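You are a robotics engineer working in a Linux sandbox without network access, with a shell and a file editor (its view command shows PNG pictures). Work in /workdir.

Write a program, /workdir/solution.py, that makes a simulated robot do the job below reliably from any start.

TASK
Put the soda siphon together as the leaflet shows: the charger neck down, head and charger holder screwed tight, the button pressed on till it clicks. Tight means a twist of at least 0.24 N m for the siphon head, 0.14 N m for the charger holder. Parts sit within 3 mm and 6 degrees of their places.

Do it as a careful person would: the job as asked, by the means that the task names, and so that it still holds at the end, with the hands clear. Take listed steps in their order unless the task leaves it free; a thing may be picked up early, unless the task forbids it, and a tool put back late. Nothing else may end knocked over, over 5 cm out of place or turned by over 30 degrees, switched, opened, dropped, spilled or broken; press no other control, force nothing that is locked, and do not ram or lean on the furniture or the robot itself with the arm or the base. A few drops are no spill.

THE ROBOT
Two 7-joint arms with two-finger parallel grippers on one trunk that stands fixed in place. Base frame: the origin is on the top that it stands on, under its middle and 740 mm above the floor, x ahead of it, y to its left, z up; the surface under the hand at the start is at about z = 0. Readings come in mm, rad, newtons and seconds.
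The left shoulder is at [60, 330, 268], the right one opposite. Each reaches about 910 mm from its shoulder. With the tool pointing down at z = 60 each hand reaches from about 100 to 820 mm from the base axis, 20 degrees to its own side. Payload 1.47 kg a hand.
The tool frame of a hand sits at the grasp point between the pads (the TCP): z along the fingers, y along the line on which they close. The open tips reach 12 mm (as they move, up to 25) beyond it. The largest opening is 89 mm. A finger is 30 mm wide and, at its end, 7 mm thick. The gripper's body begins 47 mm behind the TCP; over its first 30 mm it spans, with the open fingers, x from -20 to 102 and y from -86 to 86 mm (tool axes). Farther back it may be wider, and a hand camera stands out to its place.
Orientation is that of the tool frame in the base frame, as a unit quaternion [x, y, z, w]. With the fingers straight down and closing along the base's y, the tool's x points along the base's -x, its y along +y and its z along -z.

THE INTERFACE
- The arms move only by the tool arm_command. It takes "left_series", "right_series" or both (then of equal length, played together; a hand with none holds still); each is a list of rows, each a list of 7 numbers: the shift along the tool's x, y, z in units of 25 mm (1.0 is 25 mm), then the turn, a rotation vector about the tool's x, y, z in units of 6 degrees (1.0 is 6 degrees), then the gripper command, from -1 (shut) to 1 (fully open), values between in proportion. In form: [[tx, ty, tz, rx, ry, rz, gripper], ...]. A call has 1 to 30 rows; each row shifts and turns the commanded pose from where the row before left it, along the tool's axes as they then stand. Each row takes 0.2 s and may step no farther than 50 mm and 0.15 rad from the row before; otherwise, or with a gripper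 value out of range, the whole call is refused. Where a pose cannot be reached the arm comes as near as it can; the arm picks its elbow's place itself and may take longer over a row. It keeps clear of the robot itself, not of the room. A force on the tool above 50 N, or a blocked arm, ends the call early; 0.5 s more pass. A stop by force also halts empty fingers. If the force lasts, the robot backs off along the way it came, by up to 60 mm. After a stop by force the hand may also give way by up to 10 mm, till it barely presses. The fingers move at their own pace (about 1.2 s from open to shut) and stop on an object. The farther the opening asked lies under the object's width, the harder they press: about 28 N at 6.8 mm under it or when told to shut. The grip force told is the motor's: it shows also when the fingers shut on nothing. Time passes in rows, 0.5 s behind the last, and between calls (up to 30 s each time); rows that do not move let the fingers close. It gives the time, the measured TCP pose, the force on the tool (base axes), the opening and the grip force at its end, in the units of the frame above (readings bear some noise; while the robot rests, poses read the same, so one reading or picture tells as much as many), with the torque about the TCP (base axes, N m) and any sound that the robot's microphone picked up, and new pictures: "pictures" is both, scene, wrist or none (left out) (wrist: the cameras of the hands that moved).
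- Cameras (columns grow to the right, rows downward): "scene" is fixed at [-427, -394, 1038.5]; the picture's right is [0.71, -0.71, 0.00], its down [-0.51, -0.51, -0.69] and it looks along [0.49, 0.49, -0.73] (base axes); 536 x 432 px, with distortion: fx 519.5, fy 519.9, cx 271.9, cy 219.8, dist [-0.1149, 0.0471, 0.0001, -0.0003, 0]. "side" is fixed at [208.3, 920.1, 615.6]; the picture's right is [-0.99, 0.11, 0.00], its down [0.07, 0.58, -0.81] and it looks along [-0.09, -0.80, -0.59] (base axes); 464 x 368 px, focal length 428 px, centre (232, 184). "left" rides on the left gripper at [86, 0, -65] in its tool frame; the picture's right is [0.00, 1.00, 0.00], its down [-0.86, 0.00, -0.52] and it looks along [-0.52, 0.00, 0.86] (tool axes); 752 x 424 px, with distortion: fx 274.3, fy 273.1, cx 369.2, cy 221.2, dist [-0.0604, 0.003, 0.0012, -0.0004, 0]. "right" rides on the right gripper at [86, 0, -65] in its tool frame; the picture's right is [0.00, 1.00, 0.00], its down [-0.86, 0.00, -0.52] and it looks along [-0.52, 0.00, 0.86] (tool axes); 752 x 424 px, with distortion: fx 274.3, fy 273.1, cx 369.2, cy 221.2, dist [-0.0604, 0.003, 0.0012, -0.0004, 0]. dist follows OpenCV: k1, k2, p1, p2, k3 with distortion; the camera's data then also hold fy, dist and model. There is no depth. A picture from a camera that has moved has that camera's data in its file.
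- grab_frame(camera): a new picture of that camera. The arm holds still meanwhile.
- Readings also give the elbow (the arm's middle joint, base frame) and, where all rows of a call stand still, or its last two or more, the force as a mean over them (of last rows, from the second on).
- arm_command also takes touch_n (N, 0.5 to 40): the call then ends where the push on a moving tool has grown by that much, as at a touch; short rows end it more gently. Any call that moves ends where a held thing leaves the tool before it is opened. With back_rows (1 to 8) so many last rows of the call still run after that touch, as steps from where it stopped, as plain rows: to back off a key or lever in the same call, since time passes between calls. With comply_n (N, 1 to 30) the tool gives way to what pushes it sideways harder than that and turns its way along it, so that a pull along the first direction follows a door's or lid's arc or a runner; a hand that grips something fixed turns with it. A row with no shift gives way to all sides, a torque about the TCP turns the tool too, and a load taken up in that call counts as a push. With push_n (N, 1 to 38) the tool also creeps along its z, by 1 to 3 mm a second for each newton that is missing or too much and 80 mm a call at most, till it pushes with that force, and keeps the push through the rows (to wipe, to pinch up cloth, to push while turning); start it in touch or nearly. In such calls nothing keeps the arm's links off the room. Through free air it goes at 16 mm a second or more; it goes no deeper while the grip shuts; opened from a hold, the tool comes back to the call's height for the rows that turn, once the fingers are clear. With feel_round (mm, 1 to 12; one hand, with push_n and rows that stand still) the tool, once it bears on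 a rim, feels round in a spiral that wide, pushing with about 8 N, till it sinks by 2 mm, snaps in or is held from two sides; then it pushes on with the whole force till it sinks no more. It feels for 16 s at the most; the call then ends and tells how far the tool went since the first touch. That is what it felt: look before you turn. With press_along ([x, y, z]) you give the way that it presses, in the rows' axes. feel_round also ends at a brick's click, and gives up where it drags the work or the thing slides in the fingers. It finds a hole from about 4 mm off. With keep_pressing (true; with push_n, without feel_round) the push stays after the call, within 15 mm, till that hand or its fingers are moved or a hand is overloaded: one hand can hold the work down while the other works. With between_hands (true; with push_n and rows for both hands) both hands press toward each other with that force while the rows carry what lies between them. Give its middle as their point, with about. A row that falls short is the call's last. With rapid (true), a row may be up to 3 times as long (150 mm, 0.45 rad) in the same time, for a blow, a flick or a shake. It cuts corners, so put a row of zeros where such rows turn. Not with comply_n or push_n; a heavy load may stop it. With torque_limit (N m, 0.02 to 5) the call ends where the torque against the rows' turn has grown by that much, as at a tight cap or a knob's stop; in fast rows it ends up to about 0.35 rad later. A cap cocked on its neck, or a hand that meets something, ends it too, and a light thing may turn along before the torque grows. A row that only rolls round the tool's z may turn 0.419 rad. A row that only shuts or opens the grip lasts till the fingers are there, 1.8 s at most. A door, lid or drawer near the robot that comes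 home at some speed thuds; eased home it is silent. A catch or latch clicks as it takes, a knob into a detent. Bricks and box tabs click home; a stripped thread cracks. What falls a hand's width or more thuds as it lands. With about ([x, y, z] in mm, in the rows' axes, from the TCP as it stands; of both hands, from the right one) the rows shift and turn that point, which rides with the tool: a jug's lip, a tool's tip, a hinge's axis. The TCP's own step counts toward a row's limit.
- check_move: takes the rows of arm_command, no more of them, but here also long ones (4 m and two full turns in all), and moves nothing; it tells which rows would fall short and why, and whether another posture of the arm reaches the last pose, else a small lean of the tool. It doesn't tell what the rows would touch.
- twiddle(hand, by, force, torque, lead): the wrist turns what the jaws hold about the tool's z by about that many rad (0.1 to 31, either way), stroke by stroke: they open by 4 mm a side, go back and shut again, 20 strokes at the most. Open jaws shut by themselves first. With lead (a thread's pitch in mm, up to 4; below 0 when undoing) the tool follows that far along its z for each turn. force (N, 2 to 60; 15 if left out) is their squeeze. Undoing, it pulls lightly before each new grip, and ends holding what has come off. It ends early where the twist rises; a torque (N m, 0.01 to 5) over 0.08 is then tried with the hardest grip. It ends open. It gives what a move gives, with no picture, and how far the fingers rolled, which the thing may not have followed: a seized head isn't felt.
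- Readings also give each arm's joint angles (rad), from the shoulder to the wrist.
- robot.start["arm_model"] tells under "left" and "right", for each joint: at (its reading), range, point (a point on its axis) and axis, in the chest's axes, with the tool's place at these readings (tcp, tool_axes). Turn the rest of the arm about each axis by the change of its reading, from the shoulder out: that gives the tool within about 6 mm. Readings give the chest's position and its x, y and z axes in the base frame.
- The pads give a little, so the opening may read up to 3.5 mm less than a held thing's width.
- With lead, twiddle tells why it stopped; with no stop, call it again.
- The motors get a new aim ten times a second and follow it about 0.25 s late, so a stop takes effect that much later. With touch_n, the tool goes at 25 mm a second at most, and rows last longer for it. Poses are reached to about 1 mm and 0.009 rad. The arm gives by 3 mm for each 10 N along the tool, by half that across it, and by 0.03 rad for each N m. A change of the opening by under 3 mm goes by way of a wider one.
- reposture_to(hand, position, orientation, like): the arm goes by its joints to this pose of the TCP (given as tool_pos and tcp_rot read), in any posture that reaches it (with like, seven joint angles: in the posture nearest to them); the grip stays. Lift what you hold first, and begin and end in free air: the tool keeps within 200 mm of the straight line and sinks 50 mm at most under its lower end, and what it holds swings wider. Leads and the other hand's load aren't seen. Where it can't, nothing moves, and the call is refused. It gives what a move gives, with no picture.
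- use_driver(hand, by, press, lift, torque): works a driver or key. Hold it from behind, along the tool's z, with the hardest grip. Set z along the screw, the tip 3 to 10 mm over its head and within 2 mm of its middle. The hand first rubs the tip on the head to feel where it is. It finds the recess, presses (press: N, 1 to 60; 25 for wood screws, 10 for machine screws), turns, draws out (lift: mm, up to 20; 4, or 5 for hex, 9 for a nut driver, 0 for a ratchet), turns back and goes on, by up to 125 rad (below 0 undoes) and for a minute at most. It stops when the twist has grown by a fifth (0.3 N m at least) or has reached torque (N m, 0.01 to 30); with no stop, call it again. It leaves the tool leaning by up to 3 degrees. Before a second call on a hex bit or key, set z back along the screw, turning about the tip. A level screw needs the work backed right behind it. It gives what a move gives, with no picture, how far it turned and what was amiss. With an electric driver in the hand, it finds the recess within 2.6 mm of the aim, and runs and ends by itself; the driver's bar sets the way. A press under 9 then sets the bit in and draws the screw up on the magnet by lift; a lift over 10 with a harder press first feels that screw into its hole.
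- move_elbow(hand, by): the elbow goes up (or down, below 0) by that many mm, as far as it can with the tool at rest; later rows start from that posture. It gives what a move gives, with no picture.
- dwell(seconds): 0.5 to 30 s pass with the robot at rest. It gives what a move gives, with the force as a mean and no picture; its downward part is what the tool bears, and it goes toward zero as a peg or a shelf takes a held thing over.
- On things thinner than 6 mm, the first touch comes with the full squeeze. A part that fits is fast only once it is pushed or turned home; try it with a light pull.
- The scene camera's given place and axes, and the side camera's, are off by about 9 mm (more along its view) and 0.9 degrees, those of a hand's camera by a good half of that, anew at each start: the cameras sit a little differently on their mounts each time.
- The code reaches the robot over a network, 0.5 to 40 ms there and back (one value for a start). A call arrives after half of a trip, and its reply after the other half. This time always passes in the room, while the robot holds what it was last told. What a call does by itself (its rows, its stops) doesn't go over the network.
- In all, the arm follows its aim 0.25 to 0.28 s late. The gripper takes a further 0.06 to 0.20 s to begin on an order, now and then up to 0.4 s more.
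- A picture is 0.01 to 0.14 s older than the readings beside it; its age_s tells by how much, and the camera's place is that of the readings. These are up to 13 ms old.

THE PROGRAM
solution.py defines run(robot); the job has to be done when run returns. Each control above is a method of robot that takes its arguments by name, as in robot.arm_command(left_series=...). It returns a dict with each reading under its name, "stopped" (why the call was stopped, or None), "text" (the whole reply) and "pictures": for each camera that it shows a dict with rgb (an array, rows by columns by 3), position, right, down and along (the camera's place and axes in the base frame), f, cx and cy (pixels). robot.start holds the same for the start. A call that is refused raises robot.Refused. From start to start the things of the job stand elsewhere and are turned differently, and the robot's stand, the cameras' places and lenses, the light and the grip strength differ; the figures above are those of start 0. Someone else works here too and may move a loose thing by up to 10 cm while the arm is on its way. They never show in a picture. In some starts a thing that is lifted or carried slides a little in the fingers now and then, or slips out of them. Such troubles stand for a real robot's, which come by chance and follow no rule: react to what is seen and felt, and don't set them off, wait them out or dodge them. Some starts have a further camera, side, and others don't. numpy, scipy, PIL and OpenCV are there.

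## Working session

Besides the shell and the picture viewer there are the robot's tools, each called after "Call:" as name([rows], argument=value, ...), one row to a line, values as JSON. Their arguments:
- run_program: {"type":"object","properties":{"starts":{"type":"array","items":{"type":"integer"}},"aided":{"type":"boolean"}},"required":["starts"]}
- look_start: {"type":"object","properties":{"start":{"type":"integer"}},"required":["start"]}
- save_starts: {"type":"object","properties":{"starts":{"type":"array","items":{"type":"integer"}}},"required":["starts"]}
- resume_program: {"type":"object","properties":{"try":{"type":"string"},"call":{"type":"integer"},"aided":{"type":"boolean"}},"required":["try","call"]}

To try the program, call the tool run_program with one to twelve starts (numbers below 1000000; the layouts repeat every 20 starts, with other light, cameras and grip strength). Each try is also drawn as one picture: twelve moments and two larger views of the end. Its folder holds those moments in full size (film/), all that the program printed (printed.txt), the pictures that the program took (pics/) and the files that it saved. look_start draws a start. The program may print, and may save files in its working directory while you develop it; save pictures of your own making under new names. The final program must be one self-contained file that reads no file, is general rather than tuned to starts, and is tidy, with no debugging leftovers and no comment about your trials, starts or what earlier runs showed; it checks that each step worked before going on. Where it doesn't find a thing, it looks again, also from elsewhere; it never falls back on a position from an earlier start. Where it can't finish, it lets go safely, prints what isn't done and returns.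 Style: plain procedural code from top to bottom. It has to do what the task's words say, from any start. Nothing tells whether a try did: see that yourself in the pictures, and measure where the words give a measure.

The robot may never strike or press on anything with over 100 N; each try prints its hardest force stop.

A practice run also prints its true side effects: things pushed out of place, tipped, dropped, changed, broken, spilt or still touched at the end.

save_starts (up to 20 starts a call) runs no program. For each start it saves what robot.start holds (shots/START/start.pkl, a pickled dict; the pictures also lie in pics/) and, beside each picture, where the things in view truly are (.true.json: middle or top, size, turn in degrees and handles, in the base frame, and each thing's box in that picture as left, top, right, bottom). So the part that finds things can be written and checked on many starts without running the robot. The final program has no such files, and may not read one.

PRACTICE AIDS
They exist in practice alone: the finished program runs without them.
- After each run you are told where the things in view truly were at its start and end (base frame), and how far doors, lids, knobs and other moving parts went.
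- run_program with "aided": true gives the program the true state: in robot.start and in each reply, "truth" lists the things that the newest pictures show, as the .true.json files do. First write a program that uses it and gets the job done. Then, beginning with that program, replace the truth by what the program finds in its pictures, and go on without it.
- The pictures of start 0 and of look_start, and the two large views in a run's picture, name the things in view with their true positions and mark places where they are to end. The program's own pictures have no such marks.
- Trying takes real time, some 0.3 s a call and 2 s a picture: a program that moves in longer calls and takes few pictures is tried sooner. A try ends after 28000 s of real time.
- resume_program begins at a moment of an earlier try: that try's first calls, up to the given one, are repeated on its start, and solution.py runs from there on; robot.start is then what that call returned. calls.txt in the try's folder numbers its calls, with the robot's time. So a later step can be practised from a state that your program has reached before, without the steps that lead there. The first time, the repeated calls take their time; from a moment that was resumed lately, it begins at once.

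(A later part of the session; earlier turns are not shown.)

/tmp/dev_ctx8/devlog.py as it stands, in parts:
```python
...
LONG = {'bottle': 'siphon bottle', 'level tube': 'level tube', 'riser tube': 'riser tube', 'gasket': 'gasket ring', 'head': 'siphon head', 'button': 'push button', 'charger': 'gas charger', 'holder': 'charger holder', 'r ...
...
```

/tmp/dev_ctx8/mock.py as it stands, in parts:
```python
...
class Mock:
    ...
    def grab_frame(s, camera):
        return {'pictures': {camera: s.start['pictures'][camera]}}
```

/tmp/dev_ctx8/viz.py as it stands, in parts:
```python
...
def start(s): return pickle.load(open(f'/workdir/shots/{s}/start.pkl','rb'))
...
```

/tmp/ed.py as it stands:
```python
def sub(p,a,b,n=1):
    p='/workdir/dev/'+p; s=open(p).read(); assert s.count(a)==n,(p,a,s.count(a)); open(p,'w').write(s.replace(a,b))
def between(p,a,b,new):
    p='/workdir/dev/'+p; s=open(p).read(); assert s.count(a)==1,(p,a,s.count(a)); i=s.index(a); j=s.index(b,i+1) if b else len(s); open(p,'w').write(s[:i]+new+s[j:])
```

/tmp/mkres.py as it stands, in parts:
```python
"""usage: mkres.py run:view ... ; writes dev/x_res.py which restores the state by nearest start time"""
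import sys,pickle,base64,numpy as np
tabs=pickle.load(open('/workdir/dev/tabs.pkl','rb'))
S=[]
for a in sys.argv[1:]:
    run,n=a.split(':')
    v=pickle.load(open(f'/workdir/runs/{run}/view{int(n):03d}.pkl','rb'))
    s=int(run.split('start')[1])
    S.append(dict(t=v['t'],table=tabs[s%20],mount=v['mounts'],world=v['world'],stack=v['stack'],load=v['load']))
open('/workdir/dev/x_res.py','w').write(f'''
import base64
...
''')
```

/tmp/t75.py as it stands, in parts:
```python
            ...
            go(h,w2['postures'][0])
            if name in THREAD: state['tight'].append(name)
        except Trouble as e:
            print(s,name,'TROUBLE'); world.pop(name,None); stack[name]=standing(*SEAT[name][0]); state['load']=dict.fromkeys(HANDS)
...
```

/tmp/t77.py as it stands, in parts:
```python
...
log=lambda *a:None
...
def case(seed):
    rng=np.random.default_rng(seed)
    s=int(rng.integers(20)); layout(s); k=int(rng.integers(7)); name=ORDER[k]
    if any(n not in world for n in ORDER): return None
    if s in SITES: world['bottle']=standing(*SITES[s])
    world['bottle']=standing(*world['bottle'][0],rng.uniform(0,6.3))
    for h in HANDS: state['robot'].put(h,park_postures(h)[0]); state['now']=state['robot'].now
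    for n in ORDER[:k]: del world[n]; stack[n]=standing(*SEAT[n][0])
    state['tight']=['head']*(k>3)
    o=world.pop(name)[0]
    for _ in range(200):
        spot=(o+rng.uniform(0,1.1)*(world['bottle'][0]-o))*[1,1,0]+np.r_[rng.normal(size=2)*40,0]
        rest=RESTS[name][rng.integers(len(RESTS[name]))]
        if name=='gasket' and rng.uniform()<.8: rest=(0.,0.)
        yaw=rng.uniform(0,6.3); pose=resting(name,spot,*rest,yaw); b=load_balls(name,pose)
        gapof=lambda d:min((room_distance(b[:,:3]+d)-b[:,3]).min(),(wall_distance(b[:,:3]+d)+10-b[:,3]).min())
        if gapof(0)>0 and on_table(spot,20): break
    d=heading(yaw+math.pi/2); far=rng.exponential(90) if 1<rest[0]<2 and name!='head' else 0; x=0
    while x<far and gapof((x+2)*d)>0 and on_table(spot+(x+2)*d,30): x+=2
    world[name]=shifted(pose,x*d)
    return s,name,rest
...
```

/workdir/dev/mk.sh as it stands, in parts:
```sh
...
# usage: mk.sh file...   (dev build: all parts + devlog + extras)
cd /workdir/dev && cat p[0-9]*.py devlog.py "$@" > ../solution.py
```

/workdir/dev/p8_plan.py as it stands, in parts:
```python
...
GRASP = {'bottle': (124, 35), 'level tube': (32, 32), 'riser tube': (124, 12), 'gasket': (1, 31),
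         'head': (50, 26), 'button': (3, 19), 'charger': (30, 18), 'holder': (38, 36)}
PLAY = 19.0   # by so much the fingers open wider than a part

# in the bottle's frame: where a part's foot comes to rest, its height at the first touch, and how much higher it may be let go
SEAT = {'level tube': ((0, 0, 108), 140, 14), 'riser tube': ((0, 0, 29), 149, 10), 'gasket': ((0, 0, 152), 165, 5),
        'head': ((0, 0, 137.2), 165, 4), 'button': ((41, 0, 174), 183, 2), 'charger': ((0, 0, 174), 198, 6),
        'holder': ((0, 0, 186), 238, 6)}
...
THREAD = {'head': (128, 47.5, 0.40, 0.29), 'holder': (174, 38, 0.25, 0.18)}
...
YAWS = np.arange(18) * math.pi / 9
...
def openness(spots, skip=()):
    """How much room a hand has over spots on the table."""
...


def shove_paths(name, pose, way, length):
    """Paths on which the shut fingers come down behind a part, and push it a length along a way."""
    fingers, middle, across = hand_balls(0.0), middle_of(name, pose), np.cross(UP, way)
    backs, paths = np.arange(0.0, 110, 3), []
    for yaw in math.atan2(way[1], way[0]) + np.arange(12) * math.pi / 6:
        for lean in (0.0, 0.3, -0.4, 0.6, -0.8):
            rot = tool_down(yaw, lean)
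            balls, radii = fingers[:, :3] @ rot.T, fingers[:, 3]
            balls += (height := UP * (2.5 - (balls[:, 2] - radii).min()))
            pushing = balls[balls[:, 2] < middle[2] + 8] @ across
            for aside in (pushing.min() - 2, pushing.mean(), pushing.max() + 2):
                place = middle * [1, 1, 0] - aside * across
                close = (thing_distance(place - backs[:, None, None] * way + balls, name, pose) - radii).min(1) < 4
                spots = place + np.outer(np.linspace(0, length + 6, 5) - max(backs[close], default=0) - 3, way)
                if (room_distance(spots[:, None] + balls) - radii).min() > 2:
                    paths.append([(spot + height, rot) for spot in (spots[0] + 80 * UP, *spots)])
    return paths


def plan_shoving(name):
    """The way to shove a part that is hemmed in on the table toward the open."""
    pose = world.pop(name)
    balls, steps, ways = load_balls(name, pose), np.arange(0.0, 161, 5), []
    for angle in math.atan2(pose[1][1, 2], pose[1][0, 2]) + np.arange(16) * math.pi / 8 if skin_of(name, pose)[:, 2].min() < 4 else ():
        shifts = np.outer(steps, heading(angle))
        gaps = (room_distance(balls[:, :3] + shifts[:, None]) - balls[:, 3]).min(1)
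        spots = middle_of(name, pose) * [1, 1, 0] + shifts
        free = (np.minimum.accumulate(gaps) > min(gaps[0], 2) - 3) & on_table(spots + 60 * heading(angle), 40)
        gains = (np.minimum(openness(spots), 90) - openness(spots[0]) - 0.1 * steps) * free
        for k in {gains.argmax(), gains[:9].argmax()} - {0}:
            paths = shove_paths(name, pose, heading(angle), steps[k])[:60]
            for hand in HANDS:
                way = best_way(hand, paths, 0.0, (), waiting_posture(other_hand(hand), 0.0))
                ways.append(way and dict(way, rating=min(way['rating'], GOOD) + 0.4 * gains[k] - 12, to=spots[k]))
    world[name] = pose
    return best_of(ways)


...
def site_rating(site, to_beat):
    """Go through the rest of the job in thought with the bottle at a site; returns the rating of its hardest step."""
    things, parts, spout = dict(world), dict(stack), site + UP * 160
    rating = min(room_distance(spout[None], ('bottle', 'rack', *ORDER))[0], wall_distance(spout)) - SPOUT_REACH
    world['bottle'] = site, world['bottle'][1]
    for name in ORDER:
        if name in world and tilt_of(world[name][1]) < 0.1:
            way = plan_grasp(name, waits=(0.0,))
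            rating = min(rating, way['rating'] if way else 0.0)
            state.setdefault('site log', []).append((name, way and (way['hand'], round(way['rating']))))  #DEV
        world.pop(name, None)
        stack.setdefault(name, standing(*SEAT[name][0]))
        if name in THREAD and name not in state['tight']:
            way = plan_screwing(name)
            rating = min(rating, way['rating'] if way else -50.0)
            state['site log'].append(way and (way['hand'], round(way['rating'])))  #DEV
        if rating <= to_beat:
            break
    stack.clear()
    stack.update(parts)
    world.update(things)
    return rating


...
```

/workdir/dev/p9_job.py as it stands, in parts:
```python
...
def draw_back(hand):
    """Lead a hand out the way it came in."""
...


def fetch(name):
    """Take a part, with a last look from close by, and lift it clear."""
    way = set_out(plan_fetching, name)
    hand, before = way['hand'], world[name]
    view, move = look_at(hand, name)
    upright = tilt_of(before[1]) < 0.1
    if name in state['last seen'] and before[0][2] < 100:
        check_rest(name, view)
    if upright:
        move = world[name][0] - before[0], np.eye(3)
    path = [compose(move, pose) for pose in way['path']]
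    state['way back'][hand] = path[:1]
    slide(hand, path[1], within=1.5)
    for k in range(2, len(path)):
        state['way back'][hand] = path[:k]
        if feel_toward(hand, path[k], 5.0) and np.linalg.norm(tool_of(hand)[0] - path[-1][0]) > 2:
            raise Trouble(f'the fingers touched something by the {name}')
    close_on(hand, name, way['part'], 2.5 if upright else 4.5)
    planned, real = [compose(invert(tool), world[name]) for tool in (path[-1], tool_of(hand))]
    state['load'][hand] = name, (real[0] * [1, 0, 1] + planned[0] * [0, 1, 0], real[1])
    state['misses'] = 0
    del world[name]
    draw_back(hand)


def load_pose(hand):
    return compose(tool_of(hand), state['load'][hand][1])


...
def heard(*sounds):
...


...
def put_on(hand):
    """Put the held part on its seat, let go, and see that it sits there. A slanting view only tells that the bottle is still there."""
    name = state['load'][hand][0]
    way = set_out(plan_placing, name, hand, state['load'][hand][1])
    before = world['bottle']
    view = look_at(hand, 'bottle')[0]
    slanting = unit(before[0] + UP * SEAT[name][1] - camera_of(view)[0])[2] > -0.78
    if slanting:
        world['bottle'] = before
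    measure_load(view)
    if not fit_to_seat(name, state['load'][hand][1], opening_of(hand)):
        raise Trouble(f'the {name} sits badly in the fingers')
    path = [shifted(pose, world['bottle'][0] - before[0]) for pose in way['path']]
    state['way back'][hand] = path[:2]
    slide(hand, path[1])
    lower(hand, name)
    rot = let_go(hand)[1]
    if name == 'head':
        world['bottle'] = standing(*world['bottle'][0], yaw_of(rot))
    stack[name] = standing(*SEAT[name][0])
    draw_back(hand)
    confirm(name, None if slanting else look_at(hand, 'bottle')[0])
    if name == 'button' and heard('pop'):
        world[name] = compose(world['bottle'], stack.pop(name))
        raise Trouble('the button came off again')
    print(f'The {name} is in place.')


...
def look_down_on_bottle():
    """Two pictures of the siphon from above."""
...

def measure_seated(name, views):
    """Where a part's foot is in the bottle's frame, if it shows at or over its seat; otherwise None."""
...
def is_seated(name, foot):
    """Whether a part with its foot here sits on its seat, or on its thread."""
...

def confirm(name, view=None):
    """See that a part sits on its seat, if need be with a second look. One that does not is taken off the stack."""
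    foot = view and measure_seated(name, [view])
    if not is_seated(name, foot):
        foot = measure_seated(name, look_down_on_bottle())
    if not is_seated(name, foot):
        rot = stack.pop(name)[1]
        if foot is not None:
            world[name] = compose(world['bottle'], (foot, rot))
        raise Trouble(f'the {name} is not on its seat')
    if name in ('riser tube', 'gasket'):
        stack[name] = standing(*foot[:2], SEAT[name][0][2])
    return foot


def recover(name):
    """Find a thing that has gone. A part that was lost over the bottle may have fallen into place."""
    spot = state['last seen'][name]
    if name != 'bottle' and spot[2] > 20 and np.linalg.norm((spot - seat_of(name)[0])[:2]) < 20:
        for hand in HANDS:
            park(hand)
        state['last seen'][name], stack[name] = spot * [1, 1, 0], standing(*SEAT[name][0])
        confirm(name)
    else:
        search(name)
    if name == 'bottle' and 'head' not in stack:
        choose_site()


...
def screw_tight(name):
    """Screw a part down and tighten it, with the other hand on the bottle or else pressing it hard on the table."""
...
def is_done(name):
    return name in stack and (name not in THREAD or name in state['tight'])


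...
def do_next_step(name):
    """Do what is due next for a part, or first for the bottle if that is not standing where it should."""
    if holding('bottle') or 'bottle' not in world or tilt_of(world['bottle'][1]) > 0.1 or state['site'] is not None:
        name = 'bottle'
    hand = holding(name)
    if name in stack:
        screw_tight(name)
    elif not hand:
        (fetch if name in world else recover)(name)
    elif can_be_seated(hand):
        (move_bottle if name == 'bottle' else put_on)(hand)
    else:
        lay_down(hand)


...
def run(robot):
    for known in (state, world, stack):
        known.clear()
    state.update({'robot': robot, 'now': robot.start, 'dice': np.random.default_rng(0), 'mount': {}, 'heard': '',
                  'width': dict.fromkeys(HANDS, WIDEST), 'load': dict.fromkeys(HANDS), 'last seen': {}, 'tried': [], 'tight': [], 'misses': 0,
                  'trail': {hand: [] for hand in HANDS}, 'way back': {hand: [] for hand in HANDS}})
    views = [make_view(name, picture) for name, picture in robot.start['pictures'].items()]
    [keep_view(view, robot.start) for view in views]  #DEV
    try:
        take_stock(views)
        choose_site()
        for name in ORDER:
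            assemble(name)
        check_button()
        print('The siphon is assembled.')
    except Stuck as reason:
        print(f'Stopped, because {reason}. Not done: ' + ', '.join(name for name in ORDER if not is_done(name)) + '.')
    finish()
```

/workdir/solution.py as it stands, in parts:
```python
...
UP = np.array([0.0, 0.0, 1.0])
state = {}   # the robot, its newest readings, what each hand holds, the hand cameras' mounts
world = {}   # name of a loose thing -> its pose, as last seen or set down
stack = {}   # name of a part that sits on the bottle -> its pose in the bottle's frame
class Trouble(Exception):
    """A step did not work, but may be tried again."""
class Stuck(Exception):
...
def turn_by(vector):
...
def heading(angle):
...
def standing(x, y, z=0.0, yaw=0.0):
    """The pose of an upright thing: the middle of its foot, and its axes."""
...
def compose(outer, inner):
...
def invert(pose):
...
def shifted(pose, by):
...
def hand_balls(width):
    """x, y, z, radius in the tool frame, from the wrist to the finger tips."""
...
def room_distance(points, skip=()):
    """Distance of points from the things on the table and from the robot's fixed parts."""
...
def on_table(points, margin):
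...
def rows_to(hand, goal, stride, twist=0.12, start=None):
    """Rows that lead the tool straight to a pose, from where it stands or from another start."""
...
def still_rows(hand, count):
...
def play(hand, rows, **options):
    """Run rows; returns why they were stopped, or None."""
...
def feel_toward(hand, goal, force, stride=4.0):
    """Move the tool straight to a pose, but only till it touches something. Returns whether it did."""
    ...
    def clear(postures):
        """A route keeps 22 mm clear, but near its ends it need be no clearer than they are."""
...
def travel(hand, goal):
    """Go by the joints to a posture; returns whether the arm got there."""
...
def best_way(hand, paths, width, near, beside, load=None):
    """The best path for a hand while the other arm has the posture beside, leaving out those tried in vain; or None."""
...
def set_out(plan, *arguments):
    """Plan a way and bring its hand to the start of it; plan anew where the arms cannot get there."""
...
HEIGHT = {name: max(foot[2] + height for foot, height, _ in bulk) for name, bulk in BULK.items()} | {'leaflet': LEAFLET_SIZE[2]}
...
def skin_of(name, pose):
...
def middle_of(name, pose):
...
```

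```bash
cd /workdir; cat > /tmp/e76.py <<'EOF'
exec(open('/tmp/ed.py').read())
sub('p8_plan.py', "name not in state['tight']", "name not in state['done']")
sub('p9_job.py', "    state['tight'].append(name)\n", "    state['done'].add(name)\n")
sub('p9_job.py', "    return name in stack and (name not in THREAD or name in state['tight'])", "    return name in stack and name in state['done']")
sub('p9_job.py', "'tight': [],", "'done': set(),")
sub('devlog.py', "'tight': [],", "'done': set(),")
sub('p9_job.py', """    if name == 'button' and heard('pop'):
        world[name] = compose(world['bottle'], stack.pop(name))
        raise Trouble('the button came off again')
    print(f'The {name} is in place.')
""", "")
between('p9_job.py', "def confirm(name, view=None):", "def recover(name):", '''def confirm(name, view=None):
    """See that a part sits on its seat, if need be with a second look. One that does not is taken off the stack."""
    foot = view and measure_seated(name, [view])
    if not is_seated(name, foot):
        foot = measure_seated(name, look_down_on_bottle())
    if not is_seated(name, foot) or (name == 'button' and heard('pop')):
        rot = stack.pop(name)[1]
        state['done'].discard(name)
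        if foot is not None:
            world[name] = compose(world['bottle'], (foot, rot))
        raise Trouble(f'the {name} is not on its seat')
    if name in ('riser tube', 'gasket'):
        stack[name] = standing(*foot[:2], SEAT[name][0][2])
    if name not in THREAD:
        state['done'].add(name)
    print(f'The {name} sits on its seat.')


''')
sub('p9_job.py', """    if name in stack:
        screw_tight(name)
    elif not hand:
""", """    if name in stack:
        (screw_tight if name in THREAD else confirm)(name)
    elif not hand:
""")
sub('p9_job.py', '''def fetch(name):
    """Take a part, with a last look from close by, and lift it clear."""
    way = set_out(plan_fetching, name)
    hand, before = way['hand'], world[name]
''', '''def shove(name, way):
    """Push a part toward the open with the shut fingers. It may roll on, and has to be found anew."""
    hand, path = way['hand'], way['path']
    print(f'The {name} is hemmed in; shoving it free.')
    state['way back'][hand] = path[:1]
    if not feel_toward(hand, path[1], 4.0):
        state['way back'][hand] = path[:2]
        feel_toward(hand, path[-1], 4.0)
    state['last seen'][name] = way['to']
    del world[name]
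    draw_back(hand)


def take(name, way):
    """Take a part, with a last look from close by, and lift it clear."""
    hand, before = way['hand'], world[name]
''')
sub('p9_job.py', '''def load_pose(hand):
''', '''def fetch(name):
    way = set_out(plan_fetching, name)
    (shove if 'to' in way else take)(name, way)


def load_pose(hand):
''')
sub('p8_plan.py', "hand_balls(0.0), middle_of", "hand_balls(NEARLY_SHUT), middle_of")
sub('p8_plan.py', "best_way(hand, paths, 0.0, ()", "best_way(hand, paths, NEARLY_SHUT, ()")
sub('p8_plan.py', "UP * (2.5 - (balls", "UP * (3.5 - (balls")
sub('p8_plan.py', "PLAY = 19.0   # by so much the fingers open wider than a part\n", "PLAY = 19.0         # by so much the fingers open wider than a part\nNEARLY_SHUT = 2.0   # their opening when they shove one\n")
sub('p8_plan.py', """        for k in {gains.argmax(), gains[:9].argmax()} - {0}:
            paths = shove_paths(name, pose, heading(angle), steps[k])[:60]
""", """        for k in {gains[:count].argmax() for count in (9, 17, len(steps))}:
            paths = shove_paths(name, pose, heading(angle), steps[k])[:60] if gains[k] > 2 else []
""")
sub('p8_plan.py', """    for angle in math.atan2(pose[1][1, 2], pose[1][0, 2]) + np.arange(16) * math.pi / 8 if skin_of(name, pose)[:, 2].min() < 4 else ():
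""", """    angles = math.atan2(pose[1][1, 2], pose[1][0, 2]) + np.arange(16) * math.pi / 8
    for angle in angles if skin_of(name, pose)[:, 2].min() < 4 else ():
""")
EOF
python /tmp/e76.py; sed -i "s/state\['tight'\]=\['head'\]\*(k>3)/state['done']=set(ORDER[:k])/" /tmp/t77.py; sed -i "s/state\['tight'\].append/state['done'].add/" /tmp/t54.py /tmp/t75.py; grep -n tight /tmp/mkres.py
cat > dev/x_drop3.py <<'EOF'

_put_on, _plan_fetching = put_on, plan_fetching
def put_on(hand):
    name = state['load'][hand][0]
    pick = int(abs(state['robot'].start['left_tool_pos'][0]) * 10) % 2
    if name in state.setdefault('dropped', []) or name not in (('level tube', 'button', 'holder'), ('riser tube', 'gasket', 'charger'))[pick]:
        return _put_on(hand)
    state['dropped'].append(name)
    dice = np.random.default_rng(int(abs(world['bottle'][0][0]) * 100) + len(state['dropped']))
    for k in range(200):
        target = world['bottle' if dice.uniform() < 0.7 else 'rack'][0]
        d = heading(dice.uniform(0, 6.3))
        spot = target - d * (55 + k * 0.5)
        if room_distance(spot[None] + UP * 20)[0] < 12 or not on_table(spot, 200) or not on_table(target, 150): continue
        tip = turn_by([0, dice.choice([-1.0, 1.0, 0.7, -0.7]), 0])
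        paths = []
        for yaw in YAWS:
            rot = turn_by(UP * yaw) @ tip
            pose = spot - rot[:, 2] * HEIGHT[name] / 2, rot
            pose = shifted(pose, UP * (25 - skin_of(name, pose)[:, 2].min()))
            tool = compose(pose, invert(state['load'][hand][1]))
            paths.append([shifted(tool, -25 * d), shifted(tool, 0 * d)])
        way = best_way(hand, paths, GRASP[name][1] + PLAY, (), None, state['load'][hand])
        if way and way['rating'] > 12 and travel(hand, way['postures'][0]): break
    else:
        return _put_on(hand)
    state['last seen'][name] = load_pose(hand)[0] * [1, 1, 0]
    state['load'][hand] = None
    state['width'][hand] = GRASP[name][1] + PLAY
    play(hand, rows_to(hand, way['path'][1], 12) + rows_to(hand, shifted(way['path'][0], 30 * UP), 12, start=way['path'][1]) + still_rows(hand, 10))
    r = state['robot'].grab_frame(camera='scene')
    log('DROPPED', name, spot, [(t['centre'], t['tilt']) for t in r['truth'] if t['name'] == LONG[name]])
    state['force shove'] = name
    raise Trouble('test drop')
def plan_fetching(name):
    if state.get('force shove') == name:
        way = plan_shoving(name)
        log('FORCED', name, way and (way['rating'], middle_of(name, world[name]), way['to'], world[name][1][:, 2]))
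        if way: return way
        state['force shove'] = None
    return _plan_fetching(name)
_shove = shove
def shove(name, way):
    state['force shove'] = None
    log('SHOVE', name, middle_of(name, world[name]), way['to'], 'open %.0f' % openness(middle_of(name, world[name]) * [1, 1, 0], (name,)))
    _shove(name, way)
_finish = finish
def finish():
    _finish()
    print('\n' * 3000)
EOF
sh dev/mk.sh x_drop3.py; python /tmp/undef.py solution.py; grep -n "confirm(" dev/p9_job.py
python - <<'EOF'
import sys; sys.path.insert(0,'/workdir/dev')
import viz
for s in range(20,40): print(s,int(abs(viz.start(s)['left_tool_pos'][0])*10)%2,end='; ')
EOF
```

```text
unused: ['begin0', 'dump', 'run', 'show', 'time']
162:    confirm(name, None if slanting else look_at(hand, 'bottle')[0])
191:def confirm(name, view=None):
216:        confirm(name)
274:        confirm(name)
452:        confirm('button')
20 0; 21 0; 22 0; 23 1; 24 0; 25 1; 26 1; 27 0; 28 1; 29 0; 30 0; 31 0; 32 0; 33 0; 34 0; 35 0; 36 1; 37 1; 38 1; 39 1; 
```

Call:
run_program(starts=[21,24,25,26,30,33,36,38], aided=true)

```text
start 21: the program ran to its end; ended at 1213 s after 651 calls; force stops 0; side effects: none; picture: runs/039_start21/film.png
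truly, at the start (base frame, mm): siphon bottle middle [222.0, -381.0, 70.0], turned -95.0 degrees; level tube middle [179.0, 280.0, 21.0], turned -108.0 degrees; riser tube middle [114.0, 131.0, 74.0], turned -85.0 degrees; gasket ring middle [177.0, -507.0, 4.0], turned 84.0 degrees; gas charger middle [252.0, 239.0, 32.0], turned 33.0 degrees; siphon head middle [383.0, -376.0, 35.0], turned 27.0 degrees; push button middle [164.0, -142.0, 8.0], turned 124.0 degrees; charger holder middle [224.0, -190.0, 36.0], turned -172.0 degrees; soda siphon leaflet middle [519.0, -11.0, 133.0], turned -88.0 degrees
truly, at the end (base frame, mm): siphon bottle middle [234.0, -390.0, 70.0], turned -154.0 degrees; level tube middle [233.0, -390.0, 129.0], turned -105.0 degrees; riser tube middle [233.0, -390.0, 97.0], turned -92.0 degrees; gas charger middle [234.0, -390.0, 206.0], turned -126.0 degrees; siphon head middle [208.0, -401.0, 163.0], turned -158.0 degrees; push button middle [196.0, -406.0, 182.0], turned 100.0 degrees; charger holder middle [234.0, -390.0, 210.0], turned -29.0 degrees

start 24: the program ran to its end; ended at 1632 s after 798 calls; force stops 2, the hardest at 67 N; side effects: none; picture: runs/039_start24/film.png
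truly, at the start (base frame, mm): siphon bottle middle [157.0, 119.0, 70.0], turned 24.0 degrees; level tube middle [192.0, 319.0, 21.0], turned -85.0 degrees; riser tube middle [315.0, 558.0, 74.0], turned -72.0 degrees; gasket ring middle [189.0, -246.0, 4.0], turned -137.0 degrees; gas charger middle [86.0, 523.0, 32.0], turned 153.0 degrees; siphon head middle [275.0, 332.0, 35.0], turned 82.0 degrees; push button middle [360.0, 108.0, 8.0], turned -136.0 degrees; charger holder middle [335.0, -120.0, 36.0], turned 110.0 degrees; soda siphon leaflet middle [561.0, 197.0, 133.0], turned -109.0 degrees; tube holder middle [315.0, 558.0, 38.0], turned -72.0 degrees
truly, at the end (base frame, mm): siphon bottle middle [81.0, 78.0, 30.0], turned 74.0 degrees; level tube middle [137.0, 62.0, 29.0], turned 74.0 degrees; gasket ring middle [164.0, 54.0, 28.0], turned -106.0 degrees; gas charger middle [86.0, 523.0, 32.0], turned 153.0 degrees; siphon head middle [163.0, 27.0, 21.0], turned -106.0 degrees; push button middle [221.0, -1.0, 8.0], turned 6.0 degrees; charger holder middle [335.0, -120.0, 36.0], turned 110.0 degrees; tube holder middle [315.0, 558.0, 38.0], turned -72.0 degrees

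start 25: the program ran to its end; ended at 1414 s after 753 calls; force stops 0; side effects: none; picture: runs/039_start25/film.png
truly, at the start (base frame, mm): siphon bottle middle [287.0, -189.0, 70.0], turned -56.0 degrees; level tube middle [248.0, -106.0, 21.0], turned -43.0 degrees; riser tube middle [174.0, 153.0, 74.0], turned -118.0 degrees; gasket ring middle [307.0, -485.0, 4.0], turned -83.0 degrees; gas charger middle [118.0, -116.0, 32.0], turned 2.0 degrees; siphon head middle [203.0, -440.0, 35.0], turned 33.0 degrees; push button middle [193.0, -254.0, 8.0], turned 3.0 degrees; charger holder middle [177.0, -314.0, 36.0], turned -52.0 degrees; soda siphon leaflet middle [536.0, -245.0, 133.0], turned -100.0 degrees
truly, at the end (base frame, mm): siphon bottle middle [292.0, -196.0, 70.0], turned 111.0 degrees; level tube middle [292.0, -195.0, 129.0], turned -75.0 degrees; riser tube middle [292.0, -195.0, 97.0], turned 7.0 degrees; gasket ring middle [292.0, -196.0, 156.0], turned -109.0 degrees; gas charger middle [292.0, -196.0, 206.0], turned 114.0 degrees; siphon head middle [291.0, -224.0, 163.0], turned -92.0 degrees; push button middle [290.0, -237.0, 182.0], turned 131.0 degrees; charger holder middle [292.0, -196.0, 210.0], turned 102.0 degrees

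start 26: the program ran to its end; ended at 2349 s after 1213 calls; force stops 0; side effects: none; picture: runs/039_start26/film.png
truly, at the start (base frame, mm): siphon bottle middle [23.0, 200.0, 70.0], turned -179.0 degrees; level tube middle [416.0, 676.0, 21.0], turned 11.0 degrees; riser tube middle [479.0, 470.0, 74.0], turned -150.0 degrees; gasket ring middle [239.0, 323.0, 4.0], turned 87.0 degrees; gas charger middle [334.0, 295.0, 32.0], turned 118.0 degrees; siphon head middle [1.0, -154.0, 35.0], turned -33.0 degrees; push button middle [328.0, 496.0, 8.0], turned 144.0 degrees; charger holder middle [106.0, 110.0, 36.0], turned -170.0 degrees; soda siphon leaflet middle [419.0, 96.0, 133.0], turned -125.0 degrees
truly, at the end (base frame, mm): siphon bottle middle [215.0, -170.0, 70.0], turned -32.0 degrees; riser tube middle [214.0, -169.0, 97.0], turned -37.0 degrees; gasket ring middle [215.0, -170.0, 156.0], turned -154.0 degrees; gas charger middle [215.0, -170.0, 206.0], turned 7.0 degrees; siphon head middle [192.0, -154.0, 163.0], turned 145.0 degrees; push button middle [181.0, -147.0, 182.0], turned 85.0 degrees; charger holder middle [215.0, -170.0, 210.0], turned 102.0 degrees

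start 30: the program ran to its end; ended at 1558 s after 684 calls; force stops 0; side effects: none; picture: runs/039_start30/film.png
truly, at the start (base frame, mm): siphon bottle middle [104.0, -96.0, 70.0], turned 37.0 degrees; level tube middle [260.0, -96.0, 21.0], turned -7.0 degrees; riser tube middle [218.0, 145.0, 74.0], turned -92.0 degrees; gasket ring middle [134.0, -191.0, 4.0], turned -107.0 degrees; gas charger middle [117.0, 195.0, 32.0], turned 44.0 degrees; siphon head middle [286.0, -280.0, 35.0], turned 72.0 degrees; push button middle [187.0, -203.0, 8.0], turned 100.0 degrees; charger holder middle [30.0, -462.0, 36.0], turned 84.0 degrees; soda siphon leaflet middle [556.0, -13.0, 133.0], turned -78.0 degrees; tube holder middle [218.0, 145.0, 38.0], turned -92.0 degrees
truly, at the end (base frame, mm): siphon bottle middle [341.0, 8.0, 70.0], turned -85.0 degrees; level tube middle [341.0, 7.0, 129.0], turned -110.0 degrees; riser tube middle [341.0, 7.0, 97.0], turned -95.0 degrees; gasket ring middle [341.0, 7.0, 156.0], turned -152.0 degrees; gas charger middle [117.0, 195.0, 32.0], turned 44.0 degrees; siphon head middle [334.0, 34.0, 163.0], turned 104.0 degrees; push button middle [372.0, 34.0, 9.0], turned 62.0 degrees; charger holder middle [30.0, -462.0, 36.0], turned 84.0 degrees

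start 33: the program ran to its end; ended at 1167 s after 592 calls; force stops 0; side effects: none; picture: runs/039_start33/film.png
truly, at the start (base frame, mm): siphon bottle middle [249.0, 425.0, 70.0], turned -12.0 degrees; level tube middle [280.0, 286.0, 21.0], turned 6.0 degrees; riser tube middle [471.0, 448.0, 74.0], turned -135.0 degrees; gasket ring middle [153.0, -25.0, 4.0], turned 13.0 degrees; gas charger middle [545.0, 580.0, 32.0], turned 166.0 degrees; siphon head middle [-121.0, 133.0, 35.0], turned 123.0 degrees; push button middle [118.0, 78.0, 8.0], turned 127.0 degrees; charger holder middle [131.0, 178.0, 36.0], turned -64.0 degrees; soda siphon leaflet middle [477.0, 4.0, 133.0], turned -152.0 degrees; tube holder middle [471.0, 448.0, 38.0], turned -135.0 degrees
truly, at the end (base frame, mm): siphon bottle middle [252.0, 433.0, 70.0], turned -65.0 degrees; level tube middle [252.0, 432.0, 129.0], turned -143.0 degrees; riser tube middle [252.0, 433.0, 97.0], turned -87.0 degrees; gasket ring middle [253.0, 433.0, 156.0], turned -162.0 degrees; gas charger middle [252.0, 433.0, 206.0], turned -42.0 degrees; siphon head middle [243.0, 459.0, 163.0], turned 108.0 degrees; push button middle [239.0, 472.0, 182.0], turned -31.0 degrees; charger holder middle [252.0, 433.0, 210.0], turned -14.0 degrees

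start 36: the program ran to its end; ended at 1043 s after 529 calls; force stops 0; side effects: none; picture: runs/039_start36/film.png
truly, at the start (base frame, mm): siphon bottle middle [254.0, -195.0, 70.0], turned -139.0 degrees; level tube middle [178.0, 162.0, 21.0], turned 145.0 degrees; riser tube middle [226.0, 390.0, 74.0], turned -52.0 degrees; gasket ring middle [66.0, -99.0, 4.0], turned -109.0 degrees; gas charger middle [144.0, 108.0, 32.0], turned -70.0 degrees; siphon head middle [196.0, -407.0, 35.0], turned 29.0 degrees; push button middle [233.0, -117.0, 8.0], turned -48.0 degrees; charger holder middle [169.0, -183.0, 36.0], turned -102.0 degrees; soda siphon leaflet middle [540.0, -30.0, 133.0], turned -78.0 degrees; tube holder middle [226.0, 390.0, 38.0], turned -52.0 degrees
truly, at the end (base frame, mm): siphon bottle middle [254.0, -195.0, 70.0], turned -139.0 degrees; level tube middle [255.0, -195.0, 129.0], turned 25.0 degrees; riser tube middle [256.0, -195.0, 97.0], turned 31.0 degrees; gasket ring middle [228.0, -128.0, 14.0], turned -146.0 degrees; gas charger middle [144.0, 108.0, 32.0], turned -70.0 degrees; siphon head middle [196.0, -407.0, 35.0], turned 29.0 degrees; push button middle [232.0, -116.0, 8.0], turned -51.0 degrees; charger holder middle [169.0, -183.0, 36.0], turned -102.0 degrees

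start 38: the program ran to its end; ended at 1273 s after 691 calls; force stops 0; side effects: none; picture: runs/039_start38/film.png
truly, at the start (base frame, mm): siphon bottle middle [334.0, -496.0, 70.0], turned -6.0 degrees; level tube middle [101.0, -68.0, 21.0], turned -27.0 degrees; riser tube middle [91.0, -175.0, 74.0], turned -42.0 degrees; gasket ring middle [161.0, -371.0, 4.0], turned 43.0 degrees; gas charger middle [202.0, -12.0, 32.0], turned 143.0 degrees; siphon head middle [394.0, -205.0, 35.0], turned 128.0 degrees; push button middle [257.0, -129.0, 8.0], turned -58.0 degrees; charger holder middle [448.0, -432.0, 36.0], turned -64.0 degrees; soda siphon leaflet middle [550.0, -42.0, 133.0], turned -39.0 degrees
truly, at the end (base frame, mm): siphon bottle middle [345.0, -503.0, 70.0], turned 118.0 degrees; level tube middle [345.0, -503.0, 129.0], turned 139.0 degrees; riser tube middle [345.0, -503.0, 97.0], turned -116.0 degrees; gas charger middle [345.0, -503.0, 206.0], turned -93.0 degrees; siphon head middle [362.0, -525.0, 163.0], turned -51.0 degrees; push button middle [371.0, -535.0, 182.0], turned -94.0 degrees; charger holder middle [345.0, -503.0, 210.0], turned -33.0 degrees
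```

```bash
cd /workdir; for s in 21 24 25 26 30 33 36 38; do echo == $s; grep -v '^$' runs/039_start$s/printed.txt | grep 'Trouble\|screwed\|Stopped\|assembled\|binds\|DROPPED\|SHOVE\|FORCED' | cut -c1-190 | uniq -c | head -48; done
```

```text
== 21
      1 [109] DROPPED level tube [ 237.29 -326.88    0.  ] [([312.0, -268.0, 21.0], 180)]
      1 Trouble: test drop.
      1 [139] FORCED level tube None
      1 The head is screwed on with 0.39 N m.
      1 [658] DROPPED button [ 269.88 -424.44    0.  ] [([272.0, -434.0, 8.0], 0)]
      1 Trouble: test drop.
      1 [688] FORCED button (np.float64(30.744462488232898), array([ 271.91, -433.99,    7.5 ]), array([ 356.91, -433.99,    0.  ]), array([0., 0., 1.]))
      1 [715] SHOVE button [ 271.91 -433.99    7.5 ] [ 356.91 -433.99    0.  ] open 25
      1 [848] DROPPED holder [ 233.81 -444.06    0.  ] [([253.0, -456.0, 18.0], 90)]
      1 Trouble: test drop.
      1 [876] FORCED holder (np.float64(29.787836591427478), array([ 252.89, -455.16,   18.2 ]), array([ 354.83, -430.01,    0.  ]), array([ 0.86, -0.52,  0.  ]))
      1 [910] SHOVE holder [ 252.89 -455.16   18.2 ] [ 354.83 -430.01    0.  ] open 25
      1 The holder is screwed on with 0.23 N m.
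      1 The siphon is assembled.
== 24
      1 [114] DROPPED level tube [214.77 117.27   0.  ] [([309.0, 96.0, 21.0], 180)]
      1 Trouble: test drop.
      1 [155] FORCED level tube (np.float64(24.039486705344913), array([309.38,  96.66,  20.53]), array([271.36,  64.19,   0.  ]), array([ 0.,  0., -1.]))
      1 [190] SHOVE level tube [309.38  96.66  20.53] [271.36  64.19   0.  ] open 45
      1 The head is screwed on with 0.39 N m.
      1 [790] DROPPED button [202.12 148.23   0.  ] [([219.0, 127.0, 8.0], 180)]
      1 Trouble: test drop.
      1 [823] FORCED button (np.float64(31.784453496233688), array([219.16, 127.55,   6.93]), array([252.87, 211.  ,   0.  ]), array([ 0.,  0., -1.]))
      1 [864] SHOVE button [219.16 127.55   6.93] [252.87 211.     0.  ] open 22
      1 [958] SHOVE button [221.96 180.13   6.93] [263.38 197.72   0.  ] open 51
      1 Trouble: the button does not lie as it seemed to.
      1 Trouble: the bottle is not where it was.
      1 Trouble: the button does not go in.
      8 Trouble: the bottle is not where it was.
      1 Stopped, because time after time the bottle is not where it was. Not done: button, charger, holder.
== 25
      1 [150] DROPPED riser tube [ 292.48 -245.16    0.  ] [([298.0, -259.0, 9.0], 86)]
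      1 Trouble: test drop.
      1 [184] FORCED riser tube (np.float64(22.99280383468615), array([ 296.41, -260.07,    9.29]), array([ 277.75, -306.46,    0.  ]), array([ 0.71, -0.7 ,  0.07]))
      1 [212] SHOVE riser tube [ 296.41 -260.07    9.29] [ 277.75 -306.46    0.  ] open 41
      1 [351] DROPPED gasket [ 296.1  -244.85    0.  ] [([294.0, -253.0, 4.0], 0)]
      1 Trouble: test drop.
      1 [383] FORCED gasket (np.float64(22.627728535732558), array([ 293.71, -252.68,    4.  ]), array([ 349.14, -275.64,    0.  ]), array([0., 0., 1.]))
      1 [417] SHOVE gasket [ 293.71 -252.68    4.  ] [ 349.14 -275.64    0.  ] open 33
      1 Trouble: the gasket does not go in.
      1 The head is screwed on with 0.41 N m.
      1 [847] DROPPED charger [ 232.09 -195.41    0.  ] [([240.0, -231.0, 9.0], 90)]
      1 Trouble: test drop.
      1 [890] FORCED charger (np.float64(8.002692627705915), array([ 237.98, -231.1 ,    8.7 ]), array([ 200.39, -217.43,    0.  ]), array([-0.94,  0.34,  0.  ]))
      1 [917] SHOVE charger [ 237.98 -231.1     8.7 ] [ 200.39 -217.43    0.  ] open 23
      1 [1006] SHOVE charger [ 219.5  -220.49    8.7 ] [170.68 -68.12   0.  ] open 34
      1 The holder is screwed on with 0.22 N m.
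      1 The siphon is assembled.
== 26
      1 [202] DROPPED riser tube [ 179.66 -133.47    0.  ] [([149.0, -123.0, 9.0], 86)]
      1 Trouble: test drop.
      1 [243] FORCED riser tube (np.float64(22.599369940116702), array([ 149.16, -123.75,    9.29]), array([142.03, -79.32,   0.  ]), array([-0.97,  0.23,  0.07]))
      1 [276] SHOVE riser tube [ 149.16 -123.75    9.29] [142.03 -79.32   0.  ] open 49
      1 [543] DROPPED gasket [ 179.36 -128.72    0.  ] [([92.0, -138.0, 16.0], 90)]
      1 Trouble: test drop.
      1 [574] FORCED gasket (np.float64(19.37846539879574), array([  91.76, -138.6 ,   15.9 ]), array([ 104.79, -106.12,    0.  ]), array([-0.01,  1.  ,  0.  ]))
      1 [601] SHOVE gasket [  91.76 -138.6    15.9 ] [ 104.79 -106.12    0.  ] open 58
      1 Trouble: the arms found no way there.
      1 The head is screwed on with 0.30 N m.
      1 Trouble: the button left the fingers.
      1 [1261] SHOVE button [369.41 280.28   6.93] [254.34 231.44   0.  ] open 29
      1 [1344] SHOVE button [334.34 276.8    6.93] [251.49 241.63   0.  ] open 9
      1 [1433] SHOVE button [300.84 275.74   6.93] [235.84 275.17   0.  ] open 30
      1 [1512] SHOVE button [278.31 287.83   6.93] [233.31 287.43   0.  ] open 48
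      1 Trouble: the button does not lie as it seemed to.
      1 Trouble: the right hand fell short.
      5 Trouble: the arms found no way there.
      1 [1831] DROPPED charger [ 176.48 -126.77    0.  ] [([176.0, -128.0, 9.0], 90)]
      1 Trouble: test drop.
      1 [1869] FORCED charger (np.float64(31.907918706139505), array([ 175.54, -127.84,    8.7 ]), array([  74.44, -156.19,    0.  ]), array([0.12, 0.99, 0.  ]))
      1 [1908] SHOVE charger [ 175.54 -127.84    8.7 ] [  74.44 -156.19    0.  ] open 20
      1 The holder is screwed on with 0.21 N m.
      1 The siphon is assembled.
== 30
      1 [133] DROPPED level tube [283.28 -12.12   0.  ] [([253.0, -39.0, 15.0], 81)]
      1 Trouble: test drop.
      1 [256] FORCED level tube (np.float64(17.46926549046715), array([252.3 , -37.28,  14.68]), array([238.16, -69.29,   0.  ]), array([-0.72, -0.68,  0.15]))
      1 [296] SHOVE level tube [252.3  -37.28  14.68] [238.16 -69.29   0.  ] open 63
      1 The head is screwed on with 0.38 N m.
      1 Trouble: the fingers missed the button.
      1 Trouble: the button is not where it was.
      1 [912] DROPPED button [356.15  62.29   0.  ] [([371.0, 46.0, 9.0], 87)]
      1 Trouble: test drop.
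      1 [953] FORCED button None
      1 Trouble: the fingers missed the button.
      1 Trouble: the button is not where it was.
      9 Trouble: the arms found no way there.
      1 Stopped, because time after time the arms found no way there. Not done: button, charger, holder.
== 33
      1 [120] DROPPED level tube [458.41 505.3    0.  ] [([452.0, 535.0, 15.0], 81)]
      1 Trouble: test drop.
      1 [147] FORCED level tube (np.float64(25.35430169839165), array([452.4 , 534.44,  14.68]), array([372.55, 529.59,   0.  ]), array([-0.43,  0.89,  0.15]))
      1 [181] SHOVE level tube [452.4  534.44  14.68] [372.55 529.59   0.  ] open 39
      1 The head is screwed on with 0.38 N m.
      1 [639] DROPPED button [419.39 464.     0.  ] [([342.0, 498.0, 8.0], 0)]
      1 Trouble: test drop.
      1 [658] FORCED button (np.float64(14.525817572173331), array([342.5 , 497.46,   7.5 ]), array([356.65, 511.6 ,   0.  ]), array([0., 0., 1.]))
      1 [678] SHOVE button [342.5  497.46   7.5 ] [356.65 511.6    0.  ] open 72
      1 [811] DROPPED holder [420.73 478.55   0.  ] [([411.0, 464.0, 36.0], 0)]
      1 Trouble: test drop.
      1 [840] FORCED holder (np.float64(15.900742125224681), array([411.73, 463.62,  36.  ]), array([319.81, 371.7 ,   0.  ]), array([0., 0., 1.]))
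      1 [877] SHOVE holder [411.73 463.62  36.  ] [319.81 371.7    0.  ] open 17
      1 The holder is screwed on with 0.24 N m.
      1 The siphon is assembled.
== 36
      1 [154] DROPPED riser tube [ 203.7  -218.55    0.  ] [([212.0, -213.0, 9.0], 86)]
      1 Trouble: test drop.
      1 [330] FORCED riser tube (np.float64(-4.668799415075859), array([ 210.73, -213.72,    9.29]), array([ 202.86, -200.95,    0.  ]), array([0.23, 0.97, 0.07]))
      1 [366] SHOVE riser tube [ 210.73 -213.72    9.29] [ 202.86 -200.95    0.  ] open 17
      1 Trouble: the fingers missed the riser tube.
      1 [656] DROPPED gasket [ 231.46 -143.95    0.  ] [([230.0, -130.0, 14.0], 42)]
      1 Trouble: test drop.
      1 [694] FORCED gasket (np.float64(27.384073934250026), array([ 228.27, -129.07,    4.  ]), array([  73.27, -129.07,    0.  ]), array([0., 0., 1.]))
      1 [718] SHOVE gasket [ 228.27 -129.07    4.  ] [  73.27 -129.07    0.  ] open 15
      1 Trouble: the arms found no way there.
      1 Stopped, because the gasket is nowhere to be seen. Not done: gasket, head, button, charger, holder.
== 38
      1 [156] DROPPED riser tube [ 108.87 -118.82    0.  ] [([152.0, -124.0, 9.0], 86)]
      1 Trouble: test drop.
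      1 [185] FORCED riser tube (np.float64(20.114358891193547), array([ 152.31, -123.76,    9.29]), array([170.46, -93.83,   0.  ]), array([ 0.99, -0.15,  0.07]))
      1 [217] SHOVE riser tube [ 152.31 -123.76    9.29] [170.46 -93.83   0.  ] open 41
      1 Trouble: the gasket left the fingers.
      1 Trouble: the gasket does not go in.
      2 Trouble: the head left the fingers.
      1 The head is screwed on with 0.38 N m.
      1 Trouble: the button is not where it was.
      1 [890] DROPPED charger [ 124.54 -125.46    0.  ] [([110.0, -98.0, 9.0], 90)]
      1 Trouble: test drop.
      1 [924] FORCED charger (np.float64(28.09226309966077), array([110.05, -98.48,   8.7 ]), array([189.82, -92.37,   0.  ]), array([0.31, 0.95, 0.  ]))
      1 [943] SHOVE charger [110.05 -98.48   8.7 ] [189.82 -92.37   0.  ] open 32
      1 The holder is screwed on with 0.23 N m.
      1 The siphon is assembled.
```

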